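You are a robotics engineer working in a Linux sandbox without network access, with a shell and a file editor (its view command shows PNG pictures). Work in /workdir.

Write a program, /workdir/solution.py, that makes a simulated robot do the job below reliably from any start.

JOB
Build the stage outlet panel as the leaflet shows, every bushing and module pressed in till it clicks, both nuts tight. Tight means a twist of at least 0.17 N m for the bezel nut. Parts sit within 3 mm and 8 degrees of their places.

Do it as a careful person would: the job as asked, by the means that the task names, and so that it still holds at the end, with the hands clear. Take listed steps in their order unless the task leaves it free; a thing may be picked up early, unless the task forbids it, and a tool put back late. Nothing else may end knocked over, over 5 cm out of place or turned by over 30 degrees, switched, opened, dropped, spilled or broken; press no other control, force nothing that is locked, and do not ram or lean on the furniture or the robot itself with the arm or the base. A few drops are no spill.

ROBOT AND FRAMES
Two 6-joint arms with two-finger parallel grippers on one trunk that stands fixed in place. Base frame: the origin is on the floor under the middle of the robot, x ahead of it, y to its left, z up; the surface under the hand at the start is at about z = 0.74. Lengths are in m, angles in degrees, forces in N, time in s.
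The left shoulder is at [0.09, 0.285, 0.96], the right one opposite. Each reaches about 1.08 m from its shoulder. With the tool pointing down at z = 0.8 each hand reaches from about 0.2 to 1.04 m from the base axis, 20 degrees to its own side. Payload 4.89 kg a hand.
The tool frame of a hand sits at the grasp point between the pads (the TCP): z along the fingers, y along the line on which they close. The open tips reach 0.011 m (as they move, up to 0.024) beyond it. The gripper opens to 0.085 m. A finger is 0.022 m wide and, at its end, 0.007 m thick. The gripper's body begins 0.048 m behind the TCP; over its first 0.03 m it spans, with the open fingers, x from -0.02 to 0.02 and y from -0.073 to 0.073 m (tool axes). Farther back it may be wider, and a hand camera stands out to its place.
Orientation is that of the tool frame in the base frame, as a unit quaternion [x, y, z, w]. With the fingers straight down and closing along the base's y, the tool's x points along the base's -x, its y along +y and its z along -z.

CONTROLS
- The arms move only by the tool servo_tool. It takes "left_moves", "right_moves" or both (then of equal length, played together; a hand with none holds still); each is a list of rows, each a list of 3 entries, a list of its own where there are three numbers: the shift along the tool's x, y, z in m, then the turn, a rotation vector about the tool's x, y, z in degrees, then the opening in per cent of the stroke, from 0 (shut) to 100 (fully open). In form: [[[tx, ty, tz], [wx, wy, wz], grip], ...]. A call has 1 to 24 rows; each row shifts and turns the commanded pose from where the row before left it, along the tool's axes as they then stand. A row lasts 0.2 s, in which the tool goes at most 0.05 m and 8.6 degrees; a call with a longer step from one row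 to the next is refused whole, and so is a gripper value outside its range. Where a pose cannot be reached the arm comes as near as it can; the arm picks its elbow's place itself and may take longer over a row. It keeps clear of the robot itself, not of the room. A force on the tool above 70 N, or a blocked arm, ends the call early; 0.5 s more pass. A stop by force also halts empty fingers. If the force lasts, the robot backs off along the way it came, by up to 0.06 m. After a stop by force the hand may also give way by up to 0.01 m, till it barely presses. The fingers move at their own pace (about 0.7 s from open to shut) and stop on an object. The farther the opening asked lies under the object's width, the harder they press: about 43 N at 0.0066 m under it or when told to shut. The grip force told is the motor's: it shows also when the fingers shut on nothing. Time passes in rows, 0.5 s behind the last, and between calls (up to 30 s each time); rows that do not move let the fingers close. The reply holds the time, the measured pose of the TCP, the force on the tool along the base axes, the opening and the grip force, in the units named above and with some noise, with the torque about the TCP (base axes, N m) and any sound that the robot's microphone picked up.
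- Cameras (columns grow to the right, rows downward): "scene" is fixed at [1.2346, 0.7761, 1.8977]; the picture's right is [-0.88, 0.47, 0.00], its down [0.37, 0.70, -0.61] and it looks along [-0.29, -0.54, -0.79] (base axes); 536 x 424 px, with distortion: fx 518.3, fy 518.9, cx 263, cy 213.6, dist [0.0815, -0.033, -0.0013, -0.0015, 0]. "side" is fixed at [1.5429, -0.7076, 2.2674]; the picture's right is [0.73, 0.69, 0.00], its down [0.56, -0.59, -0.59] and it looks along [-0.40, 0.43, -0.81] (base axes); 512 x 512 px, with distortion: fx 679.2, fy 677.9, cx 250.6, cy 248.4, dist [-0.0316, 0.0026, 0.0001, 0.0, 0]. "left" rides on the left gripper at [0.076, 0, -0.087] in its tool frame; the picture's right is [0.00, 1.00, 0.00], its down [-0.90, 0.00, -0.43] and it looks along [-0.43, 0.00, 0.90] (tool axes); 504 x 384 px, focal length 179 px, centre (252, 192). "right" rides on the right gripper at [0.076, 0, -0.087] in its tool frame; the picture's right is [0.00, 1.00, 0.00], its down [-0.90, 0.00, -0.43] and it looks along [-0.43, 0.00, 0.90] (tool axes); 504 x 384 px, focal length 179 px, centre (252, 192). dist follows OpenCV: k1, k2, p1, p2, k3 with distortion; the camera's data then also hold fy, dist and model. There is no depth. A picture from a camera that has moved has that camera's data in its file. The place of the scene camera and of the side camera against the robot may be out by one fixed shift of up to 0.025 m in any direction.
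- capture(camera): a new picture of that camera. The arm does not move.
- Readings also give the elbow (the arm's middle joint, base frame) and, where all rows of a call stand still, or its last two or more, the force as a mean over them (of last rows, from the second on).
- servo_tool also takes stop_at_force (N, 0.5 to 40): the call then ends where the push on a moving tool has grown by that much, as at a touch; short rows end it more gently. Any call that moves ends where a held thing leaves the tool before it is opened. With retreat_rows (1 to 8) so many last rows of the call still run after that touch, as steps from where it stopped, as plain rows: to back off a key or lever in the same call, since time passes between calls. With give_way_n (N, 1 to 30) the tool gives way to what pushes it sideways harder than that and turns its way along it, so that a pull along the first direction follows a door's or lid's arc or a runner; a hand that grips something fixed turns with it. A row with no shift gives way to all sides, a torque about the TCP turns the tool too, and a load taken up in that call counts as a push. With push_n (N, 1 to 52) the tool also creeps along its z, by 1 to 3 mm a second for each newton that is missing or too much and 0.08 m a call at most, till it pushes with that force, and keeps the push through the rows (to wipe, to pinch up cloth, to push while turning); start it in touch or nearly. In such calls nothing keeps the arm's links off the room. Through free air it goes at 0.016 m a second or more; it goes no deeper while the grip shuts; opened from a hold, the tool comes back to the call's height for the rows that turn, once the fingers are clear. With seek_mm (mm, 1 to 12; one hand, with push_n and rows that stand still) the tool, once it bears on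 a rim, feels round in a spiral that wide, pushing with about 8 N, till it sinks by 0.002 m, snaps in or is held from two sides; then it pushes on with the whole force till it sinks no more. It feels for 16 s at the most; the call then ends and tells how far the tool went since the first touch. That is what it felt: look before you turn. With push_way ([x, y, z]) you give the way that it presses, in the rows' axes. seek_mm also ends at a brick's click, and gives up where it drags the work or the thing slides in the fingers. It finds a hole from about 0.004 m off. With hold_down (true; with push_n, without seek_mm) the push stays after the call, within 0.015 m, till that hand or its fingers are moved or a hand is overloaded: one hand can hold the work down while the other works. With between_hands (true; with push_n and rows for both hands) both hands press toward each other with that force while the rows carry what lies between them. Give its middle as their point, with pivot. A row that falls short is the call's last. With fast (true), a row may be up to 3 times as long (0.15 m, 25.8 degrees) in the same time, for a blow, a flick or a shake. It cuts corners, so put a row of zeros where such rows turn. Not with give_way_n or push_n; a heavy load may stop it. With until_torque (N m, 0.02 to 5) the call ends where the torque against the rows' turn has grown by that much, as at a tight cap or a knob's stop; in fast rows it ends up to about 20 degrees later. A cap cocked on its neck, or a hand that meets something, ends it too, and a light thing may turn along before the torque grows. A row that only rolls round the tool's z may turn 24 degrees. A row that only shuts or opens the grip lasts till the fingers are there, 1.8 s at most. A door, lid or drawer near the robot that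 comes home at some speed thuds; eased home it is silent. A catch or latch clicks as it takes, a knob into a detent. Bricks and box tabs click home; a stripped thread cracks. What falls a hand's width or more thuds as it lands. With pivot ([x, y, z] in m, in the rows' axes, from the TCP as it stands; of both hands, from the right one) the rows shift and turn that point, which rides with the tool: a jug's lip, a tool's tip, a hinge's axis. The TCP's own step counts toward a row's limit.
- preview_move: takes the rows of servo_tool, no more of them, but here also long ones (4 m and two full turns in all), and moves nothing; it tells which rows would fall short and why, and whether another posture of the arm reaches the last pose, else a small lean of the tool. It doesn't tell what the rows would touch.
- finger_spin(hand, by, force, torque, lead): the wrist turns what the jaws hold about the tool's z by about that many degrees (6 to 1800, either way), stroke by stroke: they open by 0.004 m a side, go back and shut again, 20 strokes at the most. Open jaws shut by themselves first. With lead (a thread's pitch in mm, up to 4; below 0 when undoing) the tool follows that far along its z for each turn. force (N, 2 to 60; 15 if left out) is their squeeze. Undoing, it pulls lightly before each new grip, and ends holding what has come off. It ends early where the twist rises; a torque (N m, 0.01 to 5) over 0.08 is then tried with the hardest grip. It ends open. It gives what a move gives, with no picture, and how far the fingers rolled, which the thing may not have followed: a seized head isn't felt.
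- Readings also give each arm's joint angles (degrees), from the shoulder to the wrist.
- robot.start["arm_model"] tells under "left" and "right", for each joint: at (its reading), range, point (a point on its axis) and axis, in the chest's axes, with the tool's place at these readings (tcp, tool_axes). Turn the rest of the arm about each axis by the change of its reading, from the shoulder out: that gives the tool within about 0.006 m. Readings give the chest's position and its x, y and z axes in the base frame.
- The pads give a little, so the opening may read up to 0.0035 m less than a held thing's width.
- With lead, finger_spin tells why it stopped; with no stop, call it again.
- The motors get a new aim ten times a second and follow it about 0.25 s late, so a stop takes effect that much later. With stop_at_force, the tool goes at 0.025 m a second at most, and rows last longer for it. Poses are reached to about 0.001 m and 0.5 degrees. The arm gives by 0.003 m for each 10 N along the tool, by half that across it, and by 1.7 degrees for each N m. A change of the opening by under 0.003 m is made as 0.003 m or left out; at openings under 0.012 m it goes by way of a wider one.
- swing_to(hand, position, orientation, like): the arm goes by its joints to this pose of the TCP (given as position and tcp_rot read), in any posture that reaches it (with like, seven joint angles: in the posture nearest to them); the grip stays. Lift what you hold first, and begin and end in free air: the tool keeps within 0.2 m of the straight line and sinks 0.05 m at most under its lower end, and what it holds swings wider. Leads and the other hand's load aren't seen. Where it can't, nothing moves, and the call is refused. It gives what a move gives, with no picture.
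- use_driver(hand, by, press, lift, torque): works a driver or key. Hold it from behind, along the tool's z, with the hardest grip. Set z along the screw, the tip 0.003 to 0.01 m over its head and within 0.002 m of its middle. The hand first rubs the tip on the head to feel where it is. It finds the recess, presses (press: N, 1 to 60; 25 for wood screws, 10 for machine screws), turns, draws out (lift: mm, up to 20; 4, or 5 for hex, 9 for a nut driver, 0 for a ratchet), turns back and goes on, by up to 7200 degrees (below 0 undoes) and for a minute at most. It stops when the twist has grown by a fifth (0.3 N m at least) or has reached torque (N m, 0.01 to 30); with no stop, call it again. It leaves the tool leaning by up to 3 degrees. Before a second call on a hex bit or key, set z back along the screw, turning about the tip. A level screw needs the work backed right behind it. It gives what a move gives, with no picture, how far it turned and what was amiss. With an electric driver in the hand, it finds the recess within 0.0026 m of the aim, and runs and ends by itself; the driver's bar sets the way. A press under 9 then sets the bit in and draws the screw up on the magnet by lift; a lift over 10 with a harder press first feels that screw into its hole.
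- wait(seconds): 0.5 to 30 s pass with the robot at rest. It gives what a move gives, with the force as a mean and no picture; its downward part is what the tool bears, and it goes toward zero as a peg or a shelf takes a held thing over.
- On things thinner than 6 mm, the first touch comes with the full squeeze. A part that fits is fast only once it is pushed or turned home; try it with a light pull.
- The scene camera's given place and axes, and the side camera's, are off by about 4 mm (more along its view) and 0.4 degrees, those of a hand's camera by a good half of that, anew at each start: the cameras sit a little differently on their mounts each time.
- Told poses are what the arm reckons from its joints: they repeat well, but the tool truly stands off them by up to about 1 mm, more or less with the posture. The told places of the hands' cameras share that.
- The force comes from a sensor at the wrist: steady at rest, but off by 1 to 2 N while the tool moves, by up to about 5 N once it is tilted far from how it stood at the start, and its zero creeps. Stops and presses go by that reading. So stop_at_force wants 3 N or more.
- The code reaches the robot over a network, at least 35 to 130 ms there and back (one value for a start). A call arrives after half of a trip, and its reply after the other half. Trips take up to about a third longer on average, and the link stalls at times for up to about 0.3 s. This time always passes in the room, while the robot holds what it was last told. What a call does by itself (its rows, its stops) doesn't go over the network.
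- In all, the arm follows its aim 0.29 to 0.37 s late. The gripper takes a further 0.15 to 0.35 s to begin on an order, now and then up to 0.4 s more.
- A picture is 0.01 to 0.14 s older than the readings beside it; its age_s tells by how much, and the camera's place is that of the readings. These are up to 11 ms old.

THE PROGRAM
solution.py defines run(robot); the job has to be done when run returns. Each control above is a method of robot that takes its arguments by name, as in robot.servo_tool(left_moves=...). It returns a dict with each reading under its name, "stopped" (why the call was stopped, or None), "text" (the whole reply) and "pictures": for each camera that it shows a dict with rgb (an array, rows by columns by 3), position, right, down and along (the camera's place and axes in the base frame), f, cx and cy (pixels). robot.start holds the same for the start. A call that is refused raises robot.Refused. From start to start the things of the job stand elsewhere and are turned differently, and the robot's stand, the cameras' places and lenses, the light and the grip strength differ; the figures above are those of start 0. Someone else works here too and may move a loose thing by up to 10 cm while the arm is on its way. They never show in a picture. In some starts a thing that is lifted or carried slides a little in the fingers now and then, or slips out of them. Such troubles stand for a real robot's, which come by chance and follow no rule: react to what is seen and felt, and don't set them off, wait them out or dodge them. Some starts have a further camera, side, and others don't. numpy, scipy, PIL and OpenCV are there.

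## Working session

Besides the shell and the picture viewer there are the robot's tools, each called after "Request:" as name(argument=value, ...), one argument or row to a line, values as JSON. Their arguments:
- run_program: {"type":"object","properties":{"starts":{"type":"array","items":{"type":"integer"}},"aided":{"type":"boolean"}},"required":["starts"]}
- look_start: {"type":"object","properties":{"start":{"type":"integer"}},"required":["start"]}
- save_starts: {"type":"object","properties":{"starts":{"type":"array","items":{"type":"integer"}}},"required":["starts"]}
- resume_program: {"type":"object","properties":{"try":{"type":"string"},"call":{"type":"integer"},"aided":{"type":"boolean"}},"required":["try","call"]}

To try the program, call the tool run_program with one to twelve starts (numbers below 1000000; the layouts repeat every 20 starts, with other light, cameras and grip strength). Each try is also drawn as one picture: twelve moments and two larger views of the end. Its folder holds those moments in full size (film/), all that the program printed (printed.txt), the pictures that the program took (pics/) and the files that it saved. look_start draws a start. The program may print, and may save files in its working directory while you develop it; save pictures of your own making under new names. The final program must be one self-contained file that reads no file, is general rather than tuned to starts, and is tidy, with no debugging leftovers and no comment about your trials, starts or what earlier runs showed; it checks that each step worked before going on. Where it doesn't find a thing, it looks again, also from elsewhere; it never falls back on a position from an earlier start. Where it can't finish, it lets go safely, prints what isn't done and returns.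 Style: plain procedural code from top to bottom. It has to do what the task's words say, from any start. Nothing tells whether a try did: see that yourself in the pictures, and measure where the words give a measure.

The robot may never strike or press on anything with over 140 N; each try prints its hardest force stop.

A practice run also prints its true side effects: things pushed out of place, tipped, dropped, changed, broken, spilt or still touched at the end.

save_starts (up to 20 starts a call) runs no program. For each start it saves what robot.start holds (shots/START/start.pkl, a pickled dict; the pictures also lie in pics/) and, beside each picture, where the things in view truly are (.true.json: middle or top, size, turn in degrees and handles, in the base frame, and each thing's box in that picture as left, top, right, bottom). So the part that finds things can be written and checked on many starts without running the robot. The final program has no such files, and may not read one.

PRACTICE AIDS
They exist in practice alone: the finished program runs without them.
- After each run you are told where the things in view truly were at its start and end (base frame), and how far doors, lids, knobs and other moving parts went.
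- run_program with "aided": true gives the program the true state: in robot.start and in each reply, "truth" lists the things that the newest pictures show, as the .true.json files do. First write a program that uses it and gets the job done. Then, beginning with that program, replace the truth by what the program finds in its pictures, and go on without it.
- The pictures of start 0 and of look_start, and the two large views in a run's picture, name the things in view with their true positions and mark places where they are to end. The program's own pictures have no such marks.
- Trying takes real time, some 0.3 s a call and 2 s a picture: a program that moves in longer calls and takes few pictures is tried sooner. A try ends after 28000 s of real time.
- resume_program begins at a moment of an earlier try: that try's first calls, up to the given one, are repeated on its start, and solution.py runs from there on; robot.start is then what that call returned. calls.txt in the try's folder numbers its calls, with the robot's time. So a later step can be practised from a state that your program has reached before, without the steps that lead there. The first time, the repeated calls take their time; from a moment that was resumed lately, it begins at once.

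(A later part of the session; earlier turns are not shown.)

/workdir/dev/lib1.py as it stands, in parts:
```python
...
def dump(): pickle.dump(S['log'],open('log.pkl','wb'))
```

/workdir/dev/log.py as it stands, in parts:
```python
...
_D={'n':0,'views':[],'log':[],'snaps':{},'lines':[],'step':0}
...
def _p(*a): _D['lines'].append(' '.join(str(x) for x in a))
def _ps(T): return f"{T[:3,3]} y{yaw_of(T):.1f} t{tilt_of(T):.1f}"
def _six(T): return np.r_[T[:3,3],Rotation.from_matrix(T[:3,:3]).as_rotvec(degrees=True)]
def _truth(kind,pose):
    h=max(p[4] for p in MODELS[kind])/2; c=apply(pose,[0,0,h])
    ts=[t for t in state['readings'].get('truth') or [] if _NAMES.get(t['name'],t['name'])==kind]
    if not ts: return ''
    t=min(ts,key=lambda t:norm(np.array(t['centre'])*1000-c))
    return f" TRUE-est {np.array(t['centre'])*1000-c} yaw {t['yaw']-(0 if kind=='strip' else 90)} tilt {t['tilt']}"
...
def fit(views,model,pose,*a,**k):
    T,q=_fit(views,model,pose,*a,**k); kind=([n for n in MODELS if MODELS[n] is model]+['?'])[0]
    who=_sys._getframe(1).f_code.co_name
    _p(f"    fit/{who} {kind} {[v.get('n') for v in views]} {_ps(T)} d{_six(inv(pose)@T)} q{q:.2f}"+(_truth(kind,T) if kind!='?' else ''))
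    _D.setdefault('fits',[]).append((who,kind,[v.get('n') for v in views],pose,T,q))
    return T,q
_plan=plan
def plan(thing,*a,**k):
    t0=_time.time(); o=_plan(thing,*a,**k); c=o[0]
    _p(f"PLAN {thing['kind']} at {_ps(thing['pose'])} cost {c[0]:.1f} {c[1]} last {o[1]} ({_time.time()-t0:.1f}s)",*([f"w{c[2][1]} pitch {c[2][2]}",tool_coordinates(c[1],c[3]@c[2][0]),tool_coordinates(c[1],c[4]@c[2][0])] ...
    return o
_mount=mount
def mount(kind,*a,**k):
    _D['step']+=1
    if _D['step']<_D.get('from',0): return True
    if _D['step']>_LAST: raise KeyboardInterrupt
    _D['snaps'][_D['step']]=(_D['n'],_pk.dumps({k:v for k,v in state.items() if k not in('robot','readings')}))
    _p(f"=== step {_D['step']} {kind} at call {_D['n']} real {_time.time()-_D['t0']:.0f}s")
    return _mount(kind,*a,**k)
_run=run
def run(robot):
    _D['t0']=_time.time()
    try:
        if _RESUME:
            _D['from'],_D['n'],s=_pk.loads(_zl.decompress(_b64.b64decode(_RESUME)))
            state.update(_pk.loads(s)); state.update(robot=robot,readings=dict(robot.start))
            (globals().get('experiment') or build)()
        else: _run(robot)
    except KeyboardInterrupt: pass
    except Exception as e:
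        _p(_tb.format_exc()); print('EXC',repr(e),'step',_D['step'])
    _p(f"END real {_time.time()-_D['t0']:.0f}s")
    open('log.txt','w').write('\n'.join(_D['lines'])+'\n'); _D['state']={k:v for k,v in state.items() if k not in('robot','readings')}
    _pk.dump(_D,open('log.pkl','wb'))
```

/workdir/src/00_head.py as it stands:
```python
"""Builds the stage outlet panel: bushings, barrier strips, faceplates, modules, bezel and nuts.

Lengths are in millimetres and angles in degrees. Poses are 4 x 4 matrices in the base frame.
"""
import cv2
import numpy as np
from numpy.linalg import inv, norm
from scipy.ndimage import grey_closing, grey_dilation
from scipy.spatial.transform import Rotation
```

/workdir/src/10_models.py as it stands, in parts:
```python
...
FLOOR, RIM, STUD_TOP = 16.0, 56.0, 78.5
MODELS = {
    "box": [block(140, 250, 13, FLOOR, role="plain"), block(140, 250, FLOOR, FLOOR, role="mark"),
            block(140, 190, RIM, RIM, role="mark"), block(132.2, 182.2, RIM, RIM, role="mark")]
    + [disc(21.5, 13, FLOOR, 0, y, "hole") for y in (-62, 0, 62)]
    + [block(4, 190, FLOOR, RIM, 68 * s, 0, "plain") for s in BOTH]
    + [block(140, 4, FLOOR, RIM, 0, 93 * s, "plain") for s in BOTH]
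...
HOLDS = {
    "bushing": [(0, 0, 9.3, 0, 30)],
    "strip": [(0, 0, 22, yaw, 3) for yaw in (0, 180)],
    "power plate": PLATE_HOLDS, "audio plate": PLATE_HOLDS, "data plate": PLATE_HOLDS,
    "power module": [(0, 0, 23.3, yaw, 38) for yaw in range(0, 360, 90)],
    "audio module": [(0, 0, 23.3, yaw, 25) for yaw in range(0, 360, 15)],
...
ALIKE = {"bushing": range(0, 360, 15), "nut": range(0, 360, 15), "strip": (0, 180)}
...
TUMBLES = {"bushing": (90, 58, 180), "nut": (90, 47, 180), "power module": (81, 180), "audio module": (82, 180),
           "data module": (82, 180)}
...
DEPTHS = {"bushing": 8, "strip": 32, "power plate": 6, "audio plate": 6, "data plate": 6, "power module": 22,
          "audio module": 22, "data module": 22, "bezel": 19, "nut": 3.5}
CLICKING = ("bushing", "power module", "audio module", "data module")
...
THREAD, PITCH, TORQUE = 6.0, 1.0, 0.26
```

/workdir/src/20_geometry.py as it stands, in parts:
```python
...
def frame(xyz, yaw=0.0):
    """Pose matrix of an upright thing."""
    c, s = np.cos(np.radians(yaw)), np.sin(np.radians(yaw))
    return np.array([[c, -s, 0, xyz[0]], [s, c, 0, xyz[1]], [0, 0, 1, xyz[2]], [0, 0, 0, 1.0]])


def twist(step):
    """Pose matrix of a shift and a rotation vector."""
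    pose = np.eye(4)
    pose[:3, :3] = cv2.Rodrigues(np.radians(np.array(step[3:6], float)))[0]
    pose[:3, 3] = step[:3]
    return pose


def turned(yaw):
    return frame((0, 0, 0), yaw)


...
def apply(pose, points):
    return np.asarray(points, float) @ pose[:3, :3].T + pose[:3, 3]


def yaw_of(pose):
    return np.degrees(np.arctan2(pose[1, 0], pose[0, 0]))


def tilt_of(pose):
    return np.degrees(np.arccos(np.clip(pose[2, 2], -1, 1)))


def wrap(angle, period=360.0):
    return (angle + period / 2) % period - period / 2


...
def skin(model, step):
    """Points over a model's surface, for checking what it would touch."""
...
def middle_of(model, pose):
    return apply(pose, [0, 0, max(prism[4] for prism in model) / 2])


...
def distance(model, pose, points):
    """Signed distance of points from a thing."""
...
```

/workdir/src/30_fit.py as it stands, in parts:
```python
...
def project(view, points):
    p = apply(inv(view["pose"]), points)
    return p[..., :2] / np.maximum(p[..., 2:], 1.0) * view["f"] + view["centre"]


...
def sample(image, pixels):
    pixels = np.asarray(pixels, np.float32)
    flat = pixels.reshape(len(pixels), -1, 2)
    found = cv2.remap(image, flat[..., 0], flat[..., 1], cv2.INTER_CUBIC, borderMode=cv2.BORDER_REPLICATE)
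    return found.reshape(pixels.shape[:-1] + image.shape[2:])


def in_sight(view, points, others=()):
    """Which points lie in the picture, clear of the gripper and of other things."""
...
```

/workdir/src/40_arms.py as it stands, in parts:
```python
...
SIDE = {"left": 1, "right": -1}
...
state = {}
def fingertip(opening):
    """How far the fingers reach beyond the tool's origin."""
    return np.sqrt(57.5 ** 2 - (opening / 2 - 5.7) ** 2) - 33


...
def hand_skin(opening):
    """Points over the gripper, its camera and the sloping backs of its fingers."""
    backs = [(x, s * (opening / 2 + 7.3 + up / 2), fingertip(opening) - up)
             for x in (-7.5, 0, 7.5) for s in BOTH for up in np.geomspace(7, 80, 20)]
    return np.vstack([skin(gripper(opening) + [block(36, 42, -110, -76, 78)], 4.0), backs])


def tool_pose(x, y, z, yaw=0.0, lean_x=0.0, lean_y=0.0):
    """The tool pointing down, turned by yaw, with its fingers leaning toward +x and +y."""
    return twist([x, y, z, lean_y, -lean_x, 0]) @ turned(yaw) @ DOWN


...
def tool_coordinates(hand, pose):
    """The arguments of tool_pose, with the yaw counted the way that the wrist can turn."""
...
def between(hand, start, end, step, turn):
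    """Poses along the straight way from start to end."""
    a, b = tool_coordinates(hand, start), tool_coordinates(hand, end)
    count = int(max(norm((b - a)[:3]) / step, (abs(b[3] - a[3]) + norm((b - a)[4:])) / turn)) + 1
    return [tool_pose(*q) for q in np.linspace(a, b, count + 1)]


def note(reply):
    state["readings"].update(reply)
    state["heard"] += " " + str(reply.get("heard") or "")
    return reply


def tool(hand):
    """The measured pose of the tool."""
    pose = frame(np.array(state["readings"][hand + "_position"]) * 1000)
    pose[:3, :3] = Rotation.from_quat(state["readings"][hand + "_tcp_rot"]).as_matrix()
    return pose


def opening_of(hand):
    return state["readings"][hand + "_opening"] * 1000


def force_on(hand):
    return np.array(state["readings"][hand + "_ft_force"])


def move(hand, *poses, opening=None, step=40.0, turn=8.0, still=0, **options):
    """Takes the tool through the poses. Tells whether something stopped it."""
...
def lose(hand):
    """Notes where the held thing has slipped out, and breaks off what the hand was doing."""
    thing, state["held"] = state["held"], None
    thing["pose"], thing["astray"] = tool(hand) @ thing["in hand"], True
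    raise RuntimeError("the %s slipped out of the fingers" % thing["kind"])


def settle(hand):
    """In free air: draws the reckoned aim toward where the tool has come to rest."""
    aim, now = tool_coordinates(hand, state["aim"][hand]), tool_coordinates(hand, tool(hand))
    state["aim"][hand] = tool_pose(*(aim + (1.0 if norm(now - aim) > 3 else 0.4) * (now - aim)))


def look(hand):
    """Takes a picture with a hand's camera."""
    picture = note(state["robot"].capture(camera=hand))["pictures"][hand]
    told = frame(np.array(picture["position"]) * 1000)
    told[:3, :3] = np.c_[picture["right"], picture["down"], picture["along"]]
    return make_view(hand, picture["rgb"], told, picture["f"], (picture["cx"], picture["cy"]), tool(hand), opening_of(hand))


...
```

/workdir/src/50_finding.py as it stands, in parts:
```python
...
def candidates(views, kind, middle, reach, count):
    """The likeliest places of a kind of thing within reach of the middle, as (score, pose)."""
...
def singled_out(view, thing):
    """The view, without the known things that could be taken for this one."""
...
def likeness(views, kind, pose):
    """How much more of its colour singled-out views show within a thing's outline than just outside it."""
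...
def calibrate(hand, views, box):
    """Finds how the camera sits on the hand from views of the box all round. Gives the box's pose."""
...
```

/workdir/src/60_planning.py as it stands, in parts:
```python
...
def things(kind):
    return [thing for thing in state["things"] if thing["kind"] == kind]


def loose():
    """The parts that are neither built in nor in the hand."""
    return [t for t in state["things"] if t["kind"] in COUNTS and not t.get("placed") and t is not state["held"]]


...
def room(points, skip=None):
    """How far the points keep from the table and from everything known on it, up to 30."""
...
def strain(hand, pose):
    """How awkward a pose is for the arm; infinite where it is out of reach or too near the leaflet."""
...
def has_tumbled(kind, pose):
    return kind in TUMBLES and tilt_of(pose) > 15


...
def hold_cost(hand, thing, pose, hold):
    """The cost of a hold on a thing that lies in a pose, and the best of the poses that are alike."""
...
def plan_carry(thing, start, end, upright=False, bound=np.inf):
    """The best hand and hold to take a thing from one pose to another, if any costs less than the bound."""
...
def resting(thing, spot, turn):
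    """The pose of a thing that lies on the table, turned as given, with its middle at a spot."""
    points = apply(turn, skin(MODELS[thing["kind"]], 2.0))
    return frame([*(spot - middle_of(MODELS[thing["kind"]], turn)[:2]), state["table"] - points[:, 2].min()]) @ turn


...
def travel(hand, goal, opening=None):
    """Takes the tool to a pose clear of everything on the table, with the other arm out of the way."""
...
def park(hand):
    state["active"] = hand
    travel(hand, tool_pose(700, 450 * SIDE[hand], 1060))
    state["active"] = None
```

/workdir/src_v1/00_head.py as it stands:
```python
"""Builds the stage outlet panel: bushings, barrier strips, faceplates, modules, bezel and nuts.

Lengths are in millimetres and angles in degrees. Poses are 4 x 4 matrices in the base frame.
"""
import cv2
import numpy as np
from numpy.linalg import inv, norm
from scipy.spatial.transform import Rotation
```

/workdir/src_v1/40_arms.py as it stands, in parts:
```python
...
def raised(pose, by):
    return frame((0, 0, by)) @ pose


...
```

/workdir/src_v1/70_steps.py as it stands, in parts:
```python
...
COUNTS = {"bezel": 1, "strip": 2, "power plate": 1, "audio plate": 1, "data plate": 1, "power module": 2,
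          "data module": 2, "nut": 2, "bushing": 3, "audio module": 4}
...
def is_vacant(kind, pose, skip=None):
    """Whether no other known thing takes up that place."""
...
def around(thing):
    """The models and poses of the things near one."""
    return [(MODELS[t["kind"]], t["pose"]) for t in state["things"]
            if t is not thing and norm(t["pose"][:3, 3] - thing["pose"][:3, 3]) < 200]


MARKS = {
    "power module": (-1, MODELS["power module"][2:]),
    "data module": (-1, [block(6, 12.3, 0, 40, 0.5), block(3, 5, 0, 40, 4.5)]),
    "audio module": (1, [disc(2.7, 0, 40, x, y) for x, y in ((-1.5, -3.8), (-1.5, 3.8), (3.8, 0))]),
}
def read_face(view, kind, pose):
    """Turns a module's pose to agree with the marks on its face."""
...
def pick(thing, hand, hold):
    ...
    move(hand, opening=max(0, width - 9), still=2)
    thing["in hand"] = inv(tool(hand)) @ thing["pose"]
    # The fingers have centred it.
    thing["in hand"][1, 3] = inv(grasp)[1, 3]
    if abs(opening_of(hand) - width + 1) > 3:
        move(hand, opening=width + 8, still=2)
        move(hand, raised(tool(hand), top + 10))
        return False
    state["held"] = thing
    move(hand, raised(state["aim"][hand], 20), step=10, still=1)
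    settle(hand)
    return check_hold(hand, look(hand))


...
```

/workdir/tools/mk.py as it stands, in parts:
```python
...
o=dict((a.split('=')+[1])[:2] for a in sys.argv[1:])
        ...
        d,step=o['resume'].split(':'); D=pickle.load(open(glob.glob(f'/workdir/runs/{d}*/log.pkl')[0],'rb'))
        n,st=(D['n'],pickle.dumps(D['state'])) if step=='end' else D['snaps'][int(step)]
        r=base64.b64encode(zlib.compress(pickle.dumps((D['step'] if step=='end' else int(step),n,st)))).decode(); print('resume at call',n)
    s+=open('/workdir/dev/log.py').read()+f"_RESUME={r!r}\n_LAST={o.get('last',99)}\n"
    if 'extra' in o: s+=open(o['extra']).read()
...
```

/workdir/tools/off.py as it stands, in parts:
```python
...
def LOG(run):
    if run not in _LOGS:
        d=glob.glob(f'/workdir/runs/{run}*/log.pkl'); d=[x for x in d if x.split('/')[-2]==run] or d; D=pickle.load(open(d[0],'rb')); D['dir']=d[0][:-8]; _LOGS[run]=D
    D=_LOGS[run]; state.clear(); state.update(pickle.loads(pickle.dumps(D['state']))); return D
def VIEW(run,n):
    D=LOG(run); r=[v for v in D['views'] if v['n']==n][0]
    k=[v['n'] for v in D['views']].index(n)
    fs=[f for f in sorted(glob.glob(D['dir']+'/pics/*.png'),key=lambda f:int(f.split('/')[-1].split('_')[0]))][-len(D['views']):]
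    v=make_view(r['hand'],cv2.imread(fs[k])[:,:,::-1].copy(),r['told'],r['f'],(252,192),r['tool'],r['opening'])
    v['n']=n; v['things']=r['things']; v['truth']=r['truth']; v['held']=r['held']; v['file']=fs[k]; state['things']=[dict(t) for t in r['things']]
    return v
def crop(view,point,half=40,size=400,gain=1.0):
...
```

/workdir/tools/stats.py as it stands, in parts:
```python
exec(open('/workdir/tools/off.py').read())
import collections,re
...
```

```bash
cd /workdir && rm src/70_steps.py && cat > src/70_looking.py <<'E'
# ------------------------------------------------------------------ looking

def look_from(hand, x, y, z, yaw=0, lean_x=0, lean_y=0):
    """A picture from near a pose given as for the left hand; the right hand takes its mirror image."""
    side = SIDE[hand]
    for aside in range(0, 200, 15):
        pose = tool_pose(x, side * (y + aside), z + aside / 3, side * yaw, lean_x, side * lean_y)
        if strain(hand, pose) < 3.5 and room(apply(pose, hand_skin(85))) > 20:
            break
    travel(hand, pose, 85)
    return look(hand)


def look_round(point, away):
    """Up to three pictures of a point from different sides."""
    options = {hand: [] for hand in SIDE}
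    for yaw, lean_x, lean_y in product((0, 70, -70, 140, -140), (-20, 0, 20, 40), (-28, 0, 28)):
        pose = tool_pose(*point, yaw, lean_x, lean_y) @ frame((away / 8 - 76, 0, 87 - away))
        for hand in SIDE if room(apply(pose, hand_skin(85))) > 15 else ():
            if strain(hand, pose) < 4:
                options[hand].append((strain(hand, pose) / 8 + abs(yaw) / 800, pose))
    hand, views = max(SIDE, key=lambda name: len(options[name])), []
    for _ in options[hand][:3]:
        def merit(option):
            return min([norm(option[1][:3, 2] - view["tool"][:3, 2]) for view in views] or [-option[1][2, 2]]) - option[0]

        travel(hand, max(options[hand], key=merit)[1], 85)
        views.append(look(hand))
    return views


def survey():
    """Finds the leaflet and the box, calibrates both cameras on the box and lists the parts."""
    state["things"], views = things("leaflet"), []
    for hand in SIDE:
        move(hand, raised(tool(hand), max(0, 1100 - tool(hand)[2, 3])), tool_pose(740, 330 * SIDE[hand], 1100), still=2)
        views.append(look(hand))
    foot = candidates(views, "leaflet", (560, 0, state["table"]), (130, 250), 1)[0][1]
    state["things"], views = [{"kind": "leaflet", "pose": foot @ twist([100, 0, 5, 0, 60, 0])}], []
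    for hand in ("right", "left"):
        round_box = [look_from(hand, 820, 80, 960)]
        box = candidates(round_box, "box", (850, 0, state["table"]), (150, 200), 1)[0][1]
        state["things"] = things("leaflet") + [{"kind": "box", "pose": box}]
        x, y, z = box[0, 3], SIDE[hand] * box[1, 3], box[2, 3] + 140
        for place in ((x - 15, y + 90, z, 90), (x + 5, y + 50, z, 0, 12), (x - 15, y + 20, z, -90, 0, -25),
                      (x - 65, y + 40, z, -150), (x - 15, y + 20, z, -150, 25, -10)):
            round_box.append(look_from(hand, *place))
        state["box"][hand] = things("box")[0]["pose"] = calibrate(hand, round_box, box)
        views += round_box[:3] + [look_from(hand, *place) for place in (
            (960, 300, 920, 0, 12), (830, 330, 930), (690, 330, 930), (760, 120, 930))]
    if norm(state["box"]["left"][:3, 3] - state["box"]["right"][:3, 3]) > 5:
        raise RuntimeError("the two cameras disagree on the box")
    state["table"] = np.mean([box[2, 3] for box in state["box"].values()])
    for kind, count in COUNTS.items():
        for score, pose in candidates(views, kind, (850, 0, state["table"]), (330, 560), count + 12):
            if score > 0.35 and len(things(kind)) < count and is_vacant(kind, pose):
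                pose = raised(pose, 5.5 * (kind == "strip"))
                near = sorted(views, key=lambda view: norm(view["pose"][:3, 3] - pose[:3, 3]))[:4]
                state["things"].append({"kind": kind, "pose": fit(near, MODELS[kind], pose, (3, 3, 0, 0, 0, 3))[0]})
    if things("strip"):
        middle = np.mean([strip["pose"][:2, 3] for strip in things("strip")], axis=0)
        state["things"].append({"kind": "rack", "pose": frame((*middle, state["table"]), yaw_of(things("strip")[0]["pose"]))})
    for kind, count in COUNTS.items():
        for _ in range(count - len(things(kind))):
            state["things"].append({"kind": kind, "pose": raised(state["box"]["left"], -100), "astray": True})
    return True


def search(thing):
    """Looks for a thing that is not where it was: first round there, then all over the table."""
    kind, model, last = thing["kind"], MODELS[thing["kind"]], thing["pose"]

    def seeds(views, spot, reach):
        found = [option for level in (-18, 0, 16, 34, 50, 66) if views
                 for option in candidates(views, kind, (*spot, state["table"] + level), (reach, reach), 3)]
        return [pose for score, pose in sorted(found, key=lambda option: -option[0]) if score > 0.2]

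    spots, tried = sorted(product((730, 980), range(-440, 441, 220)), key=lambda spot: norm(spot - last[:2, 3])), []
    for spot in [last[:2, 3]] + spots:
        wide, limit = [singled_out(view, thing) for view in look_round((*spot, state["table"]), 250)], len(tried) + 2
        for seed in seeds(wide, spot, 170):
            if len(tried) < limit and all(norm(seed[:2, 3] - place) > 30 for place in tried):
                tried.append(seed[:2, 3])
                thing["pose"] = seed
                close = [singled_out(view, thing) for view in look_round(middle_of(model, seed), 115 + max(model[0][1:3]) / 2)]
                score, pose = recognise(close or wide, thing, (seeds(close, seed[:2, 3], 30) + [seed])[0])
                if score > 1.2:
                    if kind not in TUMBLES and pose[:3, 0] @ last[:3, 0] < 0:
                        pose = pose @ turned(180)
                    if tilt_of(pose) < (10 if kind in TUMBLES else 1) and abs(pose[2, 3] - state["table"]) < 3:
                        pose = frame((*pose[:2, 3], state["table"]), yaw_of(pose))
                        pose = fit(close or wide, model, pose, (3, 3, 0.3, 0, 0, 3), around(thing))[0]
                    # A thing that turns up where it was doubted is just hard to make out.
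                    thing.update(pose=pose, astray=False, faint=norm(pose[:3, 3] - last[:3, 3]) < 3)
                    return
                thing["pose"] = last
    thing["astray"] = False


def locate(thing, views):
    """Brings a thing's pose up to date, and breaks off the step if it is not where it was expected."""
    kind, model = thing["kind"], MODELS[thing["kind"]]
    plain = model[0][0] == "round" and not has_tumbled(kind, thing["pose"])
    pose, share = fit(views, model, thing["pose"], (2, 2, 0.3, 2 * (kind == "strip"), 0, 0 if plain else 3), around(thing))
    if share < (0.35 if thing.get("faint") else 0.62) or norm(pose[:3, 3] - thing["pose"][:3, 3]) > 5:
        thing["astray"] = True
        raise RuntimeError("the %s is not where it was" % kind)
    thing["pose"] = pose


def watch(view):
    """Breaks off the step if a loose thing that should be in plain sight is gone."""
    for thing in loose():
        points = apply(thing["pose"], skin(MODELS[thing["kind"]][:1], 6.0))
        if (norm(points.mean(0) - view["pose"][:3, 3]) < 260 and in_sight(view, points, around(thing)).mean() > 0.9
                and sample(singled_out(view, thing)["told apart"], project(view, points)).mean() > 0.6
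                and likeness([singled_out(view, thing)], thing["kind"], thing["pose"]) < 0.1):
            thing["astray"] = not thing.get("faint")
    if any(thing.get("astray") for thing in loose()):
        raise RuntimeError("a part has been moved")


def check_hold(hand, needed=0.45):
    """Measures how the held thing sits in the fingers, and gives the picture."""
    thing, view = state["held"], look(hand)
    if opening_of(hand) < state["grip"][hand] * 0.85 + 1.2:
        lose(hand)
    model, before = MODELS[thing["kind"]], view["tool"] @ thing["in hand"]
    thing["pose"] = before
    pose, share = fit([view], model, before, (0.7, 0.7, 0.15, 0.7, 0.7, 0 if model[0][0] == "round" else 1.5), around(thing))
    shift = norm(middle_of(model, pose) - middle_of(model, before))
    if share < 0.75 or shift > 1:
        tips, merit = view["tool"] @ frame((0, 0, fingertip(view["opening"]))), share + 0.08 - 0.06 * shift
        for drop, x, pitch in product((1.5, 4, 7, 10), (0, -3, 3), (0,) if thing["kind"] in TUMBLES else (0, -6, 6)):
            guess = raised(tips @ twist([x, 0, 0, 0, pitch, 0]) @ inv(tips) @ before, -drop)
            slid, agreed = fit([view], model, guess, (1, 0.5, 2, 1, 2, 0.1 if model[0][0] == "round" else 1), around(thing), tips)
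            worth = agreed - 0.04 * norm((middle_of(model, slid) - middle_of(model, before))[:2])
            if worth > merit:
                pose, share, merit = slid, agreed, worth
    if share < needed:
        raise RuntimeError("the %s sits askew in the fingers" % thing["kind"])
    if share > 0.45:
        thing["pose"], thing["in hand"] = pose, inv(view["tool"]) @ pose
    view["covers"].append((model, thing["pose"]))
    return view


E
cat > src/80_handling.py <<'E'
# ------------------------------------------------------------------ handling

def viewpoint(hand, at, thing, opening):
    """A pose like the one given from which the camera looks along the fingers at the thing."""
    model = MODELS[thing["kind"]]
    middle = apply(inv(at) @ thing["pose"], [0, 0, model[0][4]])
    for shift in (76, 55, 35, 15, 0):
        for back in max(40, max(model[0][1:3]) - 40) + np.arange(0, 100, 15):
            pose = at @ frame(middle - [shift, 0, back])
            if room(apply(pose, hand_skin(opening))) > 10 and strain(hand, pose) + strain(hand, raised(pose, 20)) < np.inf:
                return pose
    return raised(at, 40)


def clear_opening(thing, at, width):
    """An opening that frees a thing and leaves the fingers room."""
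    for extra in (16 if has_tumbled(thing["kind"], thing["pose"]) else 10, 7):
        if room(apply(raised(at, 3), hand_skin(width + extra)), thing) > 3:
            return max(13, width + extra)
    return max(13, width + 4.5)


def pick(thing, hand, hold):
    """Takes a thing and lifts it a little. Gives False if it faces another way than planned."""
    kind, (grasp, width) = thing["kind"], hold
    opening = clear_opening(thing, thing["pose"] @ grasp, width)
    travel(hand, viewpoint(hand, thing["pose"] @ grasp, thing, opening), opening)
    views = [look(hand)]
    locate(thing, views)
    watch(views[0])
    if kind in MARKS and not has_tumbled(kind, thing["pose"]):
        before, thing["pose"] = thing["pose"], read_face(views[0], kind, thing["pose"])
        if abs(yaw_of(inv(before) @ thing["pose"])) > 10:
            return False
    top = apply(thing["pose"], skin(MODELS[kind], 8.0))[:, 2].max()
    height = top - apply(thing["pose"] @ grasp, hand_skin(opening))[:, 2].min() + 6
    travel(hand, raised(thing["pose"] @ grasp, height))
    views.append(look(hand))
    locate(thing, views[1:])
    locate(thing, views)
    watch(views[1])
    at = thing["pose"] @ grasp
    # The fingers come down in the plane of their pads.
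    move(hand, frame(height * ([0, 0, 1] - at[2, 1] * at[:3, 1])) @ at, step=10)
    if move(hand, at, step=4, still=1, stop_at_force=8) and tool(hand)[2, 3] > at[2, 3] + 2:
        thing["astray"] = True
        raise RuntimeError("the fingers met something beside the " + kind)
    move(hand, opening=max(0, width - 9), still=2)
    if abs(opening_of(hand) - width + 1) > 3 or opening_of(hand) < 1.2:
        move(hand, opening=opening, still=2)
        thing["astray"] = True
        raise RuntimeError("the fingers missed the " + kind)
    thing["in hand"], thing["width"], state["held"] = inv(tool(hand)) @ thing["pose"], width, thing
    # The fingers have centred it.
    thing["in hand"][1, 3] = inv(grasp)[1, 3]
    move(hand, raised(state["aim"][hand], 10), step=5, still=1)
    settle(hand)
    check_hold(hand, 0.3)
    return True


def carry_to(hand, pose, **options):
    return move(hand, pose @ inv(state["held"]["in hand"]), still=1, **options)


def release(hand):
    """Opens the fingers and draws them off."""
    thing, state["held"] = state["held"], None
    thing["pose"] = tool(hand) @ thing["in hand"]
    move(hand, opening=clear_opening(thing, tool(hand), thing["width"]), still=2)
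    move(hand, raised(state["aim"][hand], 25), step=8, still=1)
    settle(hand)


def set_down(hand, pose):
    """Puts the held thing on the table."""
    thing = state["held"]
    travel(hand, raised(pose, 10) @ inv(thing["in hand"]))
    check_hold(hand, 0)
    carry_to(hand, raised(pose, -2), step=2, stop_at_force=5)
    move(hand, tool(hand), step=3)
    release(hand)
    thing["pose"] = pose


def insert(hand, base, place):
    """Puts the held thing into its place on another, feeling round for it, and lets go."""
    thing = state["held"]
    kind, depth, size = thing["kind"], DEPTHS[thing["kind"]], max(MODELS[thing["kind"]][0][1:3])
    if base["kind"] == "box":
        base["pose"] = state["box"][hand]
    travel(hand, raised(base["pose"] @ place, depth + 10) @ inv(thing["in hand"]))
    pose, share = fit([check_hold(hand)], MODELS[base["kind"]], base["pose"], (1, 1, 0.15, 0, 0, 0.4), around(base))
    if share > 0.55:
        base["pose"] = pose
    goal, state["pressed"] = base["pose"] @ place, thing

    def height():
        return (tool(hand) @ thing["in hand"])[2, 3] - goal[2, 3]

    for count in range(32):
        reach, bearing = 0.42 * np.sqrt(count), 2.4 * count
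        aim = goal @ frame((reach * np.cos(bearing), reach * np.sin(bearing), 0), reach * np.sin(1.7 * count) * 50 / size)
        carry_to(hand, raised(aim, depth + 2), step=5)
        settle(hand)
        carry_to(hand, raised(aim, depth - 4), step=1.5)
        entered = height() < depth - 2.2
        if entered:
            carry_to(hand, raised(aim, -1), step=3, stop_at_force=10)
            if height() > 3 or kind not in TUMBLES:
                check_hold(hand, 0)
            if thing.get("clicked") or height() < 3 and tilt_of(tool(hand) @ thing["in hand"]) < 500 / size:
                if kind in CLICKING:
                    press(hand, thing, 42)
                release(hand)
                thing["pose"] = frame((*thing["pose"][:2, 3], goal[2, 3]), yaw_of(thing["pose"]))
                return locate(thing, [look(hand)])
        carry_to(hand, raised(aim, depth + 2), step=6)
        if entered or count % 4 == 0:
            check_hold(hand)
    raise RuntimeError("the %s does not go in" % kind)


def press(hand, thing, force):
    """Pushes down bit by bit till a thing clicks, then eases off."""
    level, state["pressed"] = tool(hand)[2, 3], thing
    for _ in range(force // 4):
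        if thing.get("clicked") or force_on(hand)[2] > force or tool(hand)[2, 3] < level - 5:
            break
        move(hand, raised(state["aim"][hand], -3), step=4, still=1)
    move(hand, tool(hand), step=5, still=1)


def press_home(thing):
    """Presses a thing that sits in its hole with the fingertips."""
    top, opening = apply(thing["pose"], [0, 0, MODELS[thing["kind"]][0][4]]), 14 * (thing["kind"] == "bushing")
    options = []
    for hand, yaw, pitch in product(SIDE, range(0, 360, 30), (0, 10, -10, 20, -20, 30, -30)):
        at = frame(top, yaw) @ tool_pose(0, 0, 0, 0, pitch) @ frame((-11 * np.sign(pitch), 0, -fingertip(opening)))
        if room(apply(at, hand_skin(opening)), thing) > 2:
            options.append((strain(hand, at) + strain(hand, raised(at, 50)) + abs(pitch) / 5, hand, at))
    if not options:
        raise RuntimeError("there is no room to press the " + thing["kind"])
    _, hand, at = min(options, key=lambda option: option[0])
    travel(hand, raised(at, 10), opening)
    move(hand, raised(at, -2), step=2, still=1, stop_at_force=6)
    press(hand, thing, 58)
    move(hand, raised(state["aim"][hand], 25), step=8, still=1)
    if not thing.get("clicked"):
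        print("The %s was pressed hard, but no click was heard." % thing["kind"])


def screw(nut, tight):
    """Runs a nut down its stud: till it is tight, or else till just over the bezel. Tells whether it got there."""
    hand = min(SIDE, key=lambda name: strain(name, tool_pose(*nut["pose"][:3, 3] + [0, 0, 30])))
    seat, done = raised(state["box"][hand] @ nut["place"], -THREAD), False
    for count in range(8):
        gap = np.clip(nut["pose"][2, 3] - seat[2, 3], 0, THREAD)
        at = tool_pose(*seat[:2, 3], seat[2, 3] + gap + HOLDS["nut"][0][2] + fingertip(22))
        if count == 0:
            travel(hand, raised(at, 20), 30)
        move(hand, at, opening=30, step=8, still=1)
        by = 900 if tight else np.clip(360 * (gap - 1) / PITCH, 30, 900)
        reply = note(state["robot"].finger_spin(hand=hand, by=float(by), force=20, torque=TORQUE if tight else 0.08, lead=PITCH))
        state["aim"][hand], state["grip"][hand] = tool(hand), opening_of(hand) / 0.85
        view = look(hand)
        pose, share = max((fit([view], MODELS["nut"], raised(seat, z), (0.2, 0.2, 1, 0, 0, 0)) for z in (0, 2, 4, 6)),
                          key=lambda option: option[1])
        if share < 0.5 and not tight:
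            nut["astray"] = True
            raise RuntimeError("the nut is not on its stud")
        nut["pose"] = pose
        done = pose[2, 3] - seat[2, 3] < 1.7 and (not tight or "rose to the torque" in str(reply["stopped"]))
        if done:
            break
    move(hand, raised(state["aim"][hand], 25), step=8, still=1)
    return done


E
cat > src/90_job.py <<'E'
# ------------------------------------------------------------------ the job

def is_at(thing, goal):
    off = inv(goal) @ thing["pose"]
    yaw = min(abs(wrap(yaw_of(off) + turn)) for turn in ALIKE.get(thing["kind"], [0]))
    size = max(MODELS[thing["kind"]][0][1:3])
    return norm(off[:2, 3]) < 3 and -9 < off[2, 3] < 2.5 and tilt_of(off) < 300 / size and yaw < 7.6


def mount(kind, base, place):
    """Takes one step toward having a thing of a kind in its place on another. Tells whether it is there."""
    goal, parts = base["pose"] @ place, [thing for thing in loose() if thing["kind"] == kind]
    for thing in parts:
        if thing.get("clicked") or is_at(thing, goal):
            thing["place"] = place
            if kind in CLICKING and not thing.get("clicked"):
                press_home(thing)
            thing["placed"] = kind != "nut" or screw(thing, False)
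            return thing["placed"]

    def effort(part):
        way = norm(part["pose"][:3, 3] - goal[:3, 3]) / 100
        in_the_way = (abs(apply(inv(things("box")[0]["pose"]), part["pose"][:3, 3])[:2]) < (70, 95)).all()
        return way if in_the_way else way + min(plan_carry(part, part["pose"], goal)["cost"], 20) + 5

    for thing in sorted(parts, key=effort):
        carry, last = plan(thing, goal)
        if carry["cost"] < np.inf:
            break
    else:
        thing, carry, last = *plan_clearing(thing), False
    thing["pose"] = carry["start"]
    if pick(thing, carry["hand"], carry["hold"]):
        if last:
            insert(carry["hand"], base, inv(base["pose"]) @ carry["end"])
        else:
            set_down(carry["hand"], carry["end"])
    return False


def plan_clearing(thing):
    """A loose neighbour that hems a thing in, and a carry that takes it away."""
    def apart(pose):
        return distance(MODELS[thing["kind"]], thing["pose"], pose[None, :3, 3])[0]

    for other in sorted((t for t in loose() if t is not thing), key=lambda t: apart(t["pose"]))[:3]:
        for spot in free_spots(other) if apart(other["pose"]) < 70 + max(MODELS[other["kind"]][0][1:3]) / 2 else []:
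            stop = resting(other, spot, turned(0))
            if apart(stop) > 150 and plan_carry(other, other["pose"], stop)["cost"] < np.inf:
                return other, plan_carry(other, other["pose"], stop)
    thing["astray"] = True
    raise RuntimeError("there is no hold on the " + thing["kind"])


def free_hand():
    """After a mishap: sets down what the hand still holds, or else draws the hand back."""
    hand, thing = state["active"], state["held"]
    if thing:
        hold, pose = (inv(thing["in hand"]), thing["width"]), tool(hand) @ thing["in hand"]
        thing["pose"] = pose
        stops = [resting(thing, spot, turned(yaw) @ (pose if tilt_of(pose) > 15 else turned(yaw_of(pose))))
                 for spot in free_spots(thing) for yaw in ((0, -45, 45, -90, 90) if thing["kind"] in TUMBLES else (0,))]
        stops = [thing["taken from"]] + ([] if thing["kind"] == "strip" else stops)
        set_down(hand, min((hold_cost(hand, thing, stop, hold) for stop in stops), key=lambda option: option[0])[1])
    elif hand:
        move(hand, raised(state["aim"][hand], 20), step=10, still=2)
        settle(hand)


def persist(step, *arguments):
    """Repeats a step till it has worked, putting mishaps right in between. Tells whether it did."""
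    mishap = False
    for _ in range(16):
        try:
            state["costs"] = {}
            if mishap:
                free_hand()
            mishap = False
            for thing in loose():
                if thing.get("astray") and not thing.get("clicked"):
                    search(thing)
            if step(*arguments):
                return True
        except (RuntimeError, state["robot"].Refused) as trouble:
            print("Trying again: %s." % trouble)
            mishap = True
    return False


def withdraw():
    if state["held"]:
        free_hand()
    if state["active"]:
        park(state["active"])
    return True


def build():
    """Follows the leaflet. Gives the names of the steps that are not done."""
    steps = ([("bushing", "box", (0, y, FLOOR - 8)) for y in (62, -62, 0)]
             + [("strip", "box", (0, y, FLOOR)) for y in (31, -31)]
             + [(name + " plate", "box", (0, y, RIM - 6)) for name, y in (("data", 62), ("audio", 0), ("power", -62))]
             + [("audio module", "audio plate", (x, y, -12)) for x in (36, -36) for y in (-14.5, 14.5)]
             + [(name + " module", name + " plate", (x, 0, -12)) for name in ("data", "power") for x in (36, -36)]
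             + [("bezel", "box", (0, 0, RIM + 4))]
             + [("nut", "box", (0, y, RIM + 14 + THREAD)) for y in (-110, 110)])
    found = persist(survey)
    for number, (kind, base, place) in enumerate(steps):
        if not (found and persist(mount, kind, things(base)[0], frame(place))):
            return [step[0] for step in steps[number:]] + ["tightening the nuts"]
    # One nut alone would lever the bezel up, so both are run down first; the first one tightened is checked again.
    first, second = sorted(things("nut"), key=lambda nut: -nut["pose"][1, 3])
    return [] if all(persist(screw, nut, True) for nut in (first, second, first)) else ["tightening the nuts"]


def run(robot):
    state.update({"robot": robot, "readings": dict(robot.start), "things": [], "table": 740.0, "box": {},
                  "table colour": {}, "held": None, "pressed": None, "active": None,
                  "grip": {hand: 100.0 for hand in SIDE}, "mount": {hand: np.eye(4) for hand in SIDE}})
    state["aim"] = {hand: tool(hand) for hand in SIDE}
    missing = build()
    if not persist(withdraw):
        missing.append("taking the hands clear")
    print("Not done: %s." % ", ".join(missing) if missing else "The panel is built and both nuts are tight.")
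E
python3 - <<'E'
def sub(p,a,b):
    s=open(p).read(); assert a in s,(p,a); open(p,'w').write(s.replace(a,b))
sub('src/00_head.py','import cv2','from itertools import product\n\nimport cv2')
sub('src/40_arms.py','''    state["heard"] += " " + str(reply.get("heard") or "")
''','''    if state["pressed"] and any(sound in str(reply.get("heard")) for sound in ("snap", "click")):
        state["pressed"]["clicked"] = state["pressed"]["kind"] in CLICKING
''')
sub('src/80_handling.py','''    thing["in hand"], thing["width"], state["held"] = inv(tool(hand)) @ thing["pose"], width, thing
''','''    state["held"] = thing
    thing.update({"in hand": inv(tool(hand)) @ thing["pose"], "width": width, "taken from": thing["pose"]})
''')
p='dev/log.py'
s=open(p).read(); a=s.index('_plan=plan')
s=s[:a]+'''_plan=plan
def plan(thing,*a,**k):
    t0=_time.time(); o=_plan(thing,*a,**k); c=o[0]; h=c.get('hand')
    _p(f"PLAN {thing['kind']} at {_ps(thing['pose'])} cost {c['cost']:.1f} {h} last {o[1]} ({_time.time()-t0:.1f}s)",*([f"w{c['hold'][1]}",tool_coordinates(h,c['start']@c['hold'][0]),tool_coordinates(h,c['end']@c['hold'][0])] if h else []))
    return o
_recognise=recognise
def recognise(views,thing,seed):
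    t0=_time.time(); s,T=_recognise(views,thing,seed)
    _p(f"RECOG {thing['kind']} {[v.get('n') for v in views]} seed {_ps(seed)} -> {_ps(T)} score {s:.2f} ({_time.time()-t0:.1f}s)"+_truth(thing['kind'],T))
    _D.setdefault('recog',[]).append(([v.get('n') for v in views],[i for i,t in enumerate(state['things']) if t is thing][0],seed,T,s))
    return s,T
_check_hold=check_hold
def check_hold(hand,*a):
    t=state['held']; b=t['in hand']; v=_check_hold(hand,*a); m=MODELS[t['kind']]; d=middle_of(m,t['pose'])-middle_of(m,v['tool']@b)
    if norm(d)>1.2: _p(f"SLID {t['kind']} [{v['n']}] by {d} rot {_six(t['in hand']@inv(b))[3:]}"+_truth(t['kind'],t['pose']))
    return v
_print=print
def print(*a): _p('PRINT',*a); _print(*a)
_persist=persist
def persist(step,*a):
    if step is withdraw: return _persist(step,*a)
    if step is not survey: _D['step']+=1
    if _D['step']<_D.get('from',0): return True
    if _D['step']>_LAST: raise KeyboardInterrupt
    _D['snaps'][_D['step']]=(_D['n'],_pk.dumps(_state()))
    _p(f"=== step {_D['step']} {a[0] if step is mount else step.__name__} at call {_D['n']} real {_time.time()-_D['t0']:.0f}s")
    return _persist(step,*a)
def _state(): return {k:v for k,v in state.items() if k not in('robot','readings','costs')}
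_search=search
def search(thing):
    _D['snaps'][f"n{_D['n']}"]=(_D['n'],_pk.dumps(_state()),_D['step']); _p(f"SEARCH {thing['kind']} from {_ps(thing['pose'])} at n{_D['n']}")
    _D['searches']=_D.get('searches',[])+[_D['step']]
    if _D['searches'].count(_D['step'])>_MAXSEARCH: raise KeyboardInterrupt
    return _search(thing)
_MAXSEARCH=4
_run=run
def run(robot):
    _D['t0']=_time.time()
    try:
        if _RESUME:
            _D['from'],_D['n'],s=_pk.loads(_zl.decompress(_b64.b64decode(_RESUME)))
            state.update(_pk.loads(s)); state.update(robot=robot,readings=dict(robot.start),costs={})
            (globals().get('experiment') or build)()
        else: _run(robot)
    except KeyboardInterrupt: _print('cut at step',_D['step'])
    except Exception as e:
        _p(_tb.format_exc()); _print('EXC',repr(e),'step',_D['step'])
    _p(f"END real {_time.time()-_D['t0']:.0f}s")
    open('log.txt','w').write('\\n'.join(_D['lines'])+'\\n'); _D['state']=_state()
    _pk.dump(_D,open('log.pkl','wb'))
'''
s=s.replace("""    who=_sys._getframe(1).f_code.co_name
""","""    who=_sys._getframe(1).f_code.co_name
    if who=='recognise' or (who=='check_hold' and len(a)>2): return T,q
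""")
open(p,'w').write(s)
sub('tools/mk.py',"""n,st=(D['n'],pickle.dumps(D['state'])) if step=='end' else D['snaps'][int(step)]""","""if step[0]=='n': n,st,step=D['snaps'][step]
        else: n,st=(D['n'],pickle.dumps(D['state'])) if step=='end' else D['snaps'][int(step)]""")
sub('tools/off.py',"state.update(pickle.loads(pickle.dumps(D['state']))); return D","state.update(pickle.loads(pickle.dumps(D['state'])),costs={}); return D")
sub('tools/off.py',"state['things']=[dict(t) for t in r['things']]","state['things']=[dict(t) for t in r['things']]\n    state['held']=r['held'] and [t for t in state['things'] if (t['pose']==r['held']['pose']).all()][0]")
E
python3 tools/mk.py; cat > /tmp/a.py <<'E'
exec(open('/workdir/tools/off.py').read())
# watch statistics and slides
import collections
L=collections.defaultdict(list)
for run in ('012_start4','012_start6','012_start2'):
    D=LOG(run); ns=[f[2][0] for f in D['fits'] if f[0]=='locate' and len(f[2])==1][::2]
    for n in ns:
        v=VIEW(run,n)
        for thing in loose():
            points = apply(thing["pose"], skin(MODELS[thing["kind"]][:1], 6.0))
            if norm(points.mean(0) - v["pose"][:3, 3]) < 260 and in_sight(v, points, around(thing)).mean() > 0.9:
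                s=singled_out(v,thing)
                if sample(s["told apart"], project(v, points)).mean() > 0.6: L[thing['kind']].append(likeness([s],thing['kind'],thing['pose']))
for k in L: print(k,len(L[k]),np.sort(L[k])[:4],np.median(L[k]).round(2))
for run,n in (('012_start3',163),('012_start6',199),('012_start4',399),('012_start6',224),('012_start5',218)):
    v=VIEW(run,n); look=lambda h:v; opening_of=lambda h:99; b=v['tool']@state['held']['in hand']; t0=time.time(); check_hold(v['hand']); T=state['held']['pose']; print(run,n,T[:3,3]-b[:3,3],tilt_of(T),time.time()-t0)
for ns,p in (((472,474,476),(1035,-322,740)),((497,499,501),(717,40,740))):
    vs=[VIEW('012_start1',n) for n in ns]; t=[t for t in things('nut') if not t.get('placed')][0]; t0=time.time()
    s,T=recognise([singled_out(v,t) for v in vs],t,frame(p)); print(s,T[:3,3],tilt_of(T),time.time()-t0)
E
python3 /tmp/a.py
```

```text
power module 30 [0.29 0.47 0.57 0.6 ] 0.78
bushing 16 [0.   0.36 0.54 0.61] 0.65
nut 13 [0.58 0.77 0.84 0.85] 0.87
power plate 3 [0.84 0.85 0.87] 0.85
audio module 31 [0.33 0.46 0.47 0.49] 0.63
data module 18 [0.43 0.56 0.58 0.62] 0.71
audio plate 2 [0.88 0.89] 0.88
012_start3 163 [-0.36 -0.37 -6.72] 0.2381258901328704 2.448505163192749
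012_start6 199 [ 0.19  0.2  -3.64] 0.3436048294675917 2.665943145751953
012_start4 399 [-0.69 -0.62 -1.96] 3.2846187849584894 0.5257649421691895
012_start6 224 [-0.31  0.2  -0.01] 0.33628376804221605 0.3237497806549072
012_start5 218 [ 0.53 -0.37  0.03] 0.24028140048645466 0.2268378734588623
1.8029362797099857 [1044.   -321.28  751.97] 90.48984376433192 1.9428691864013672
1.742802485460794 [714.81  51.43 750.12] 87.38156170440175 3.0183162689208984
```

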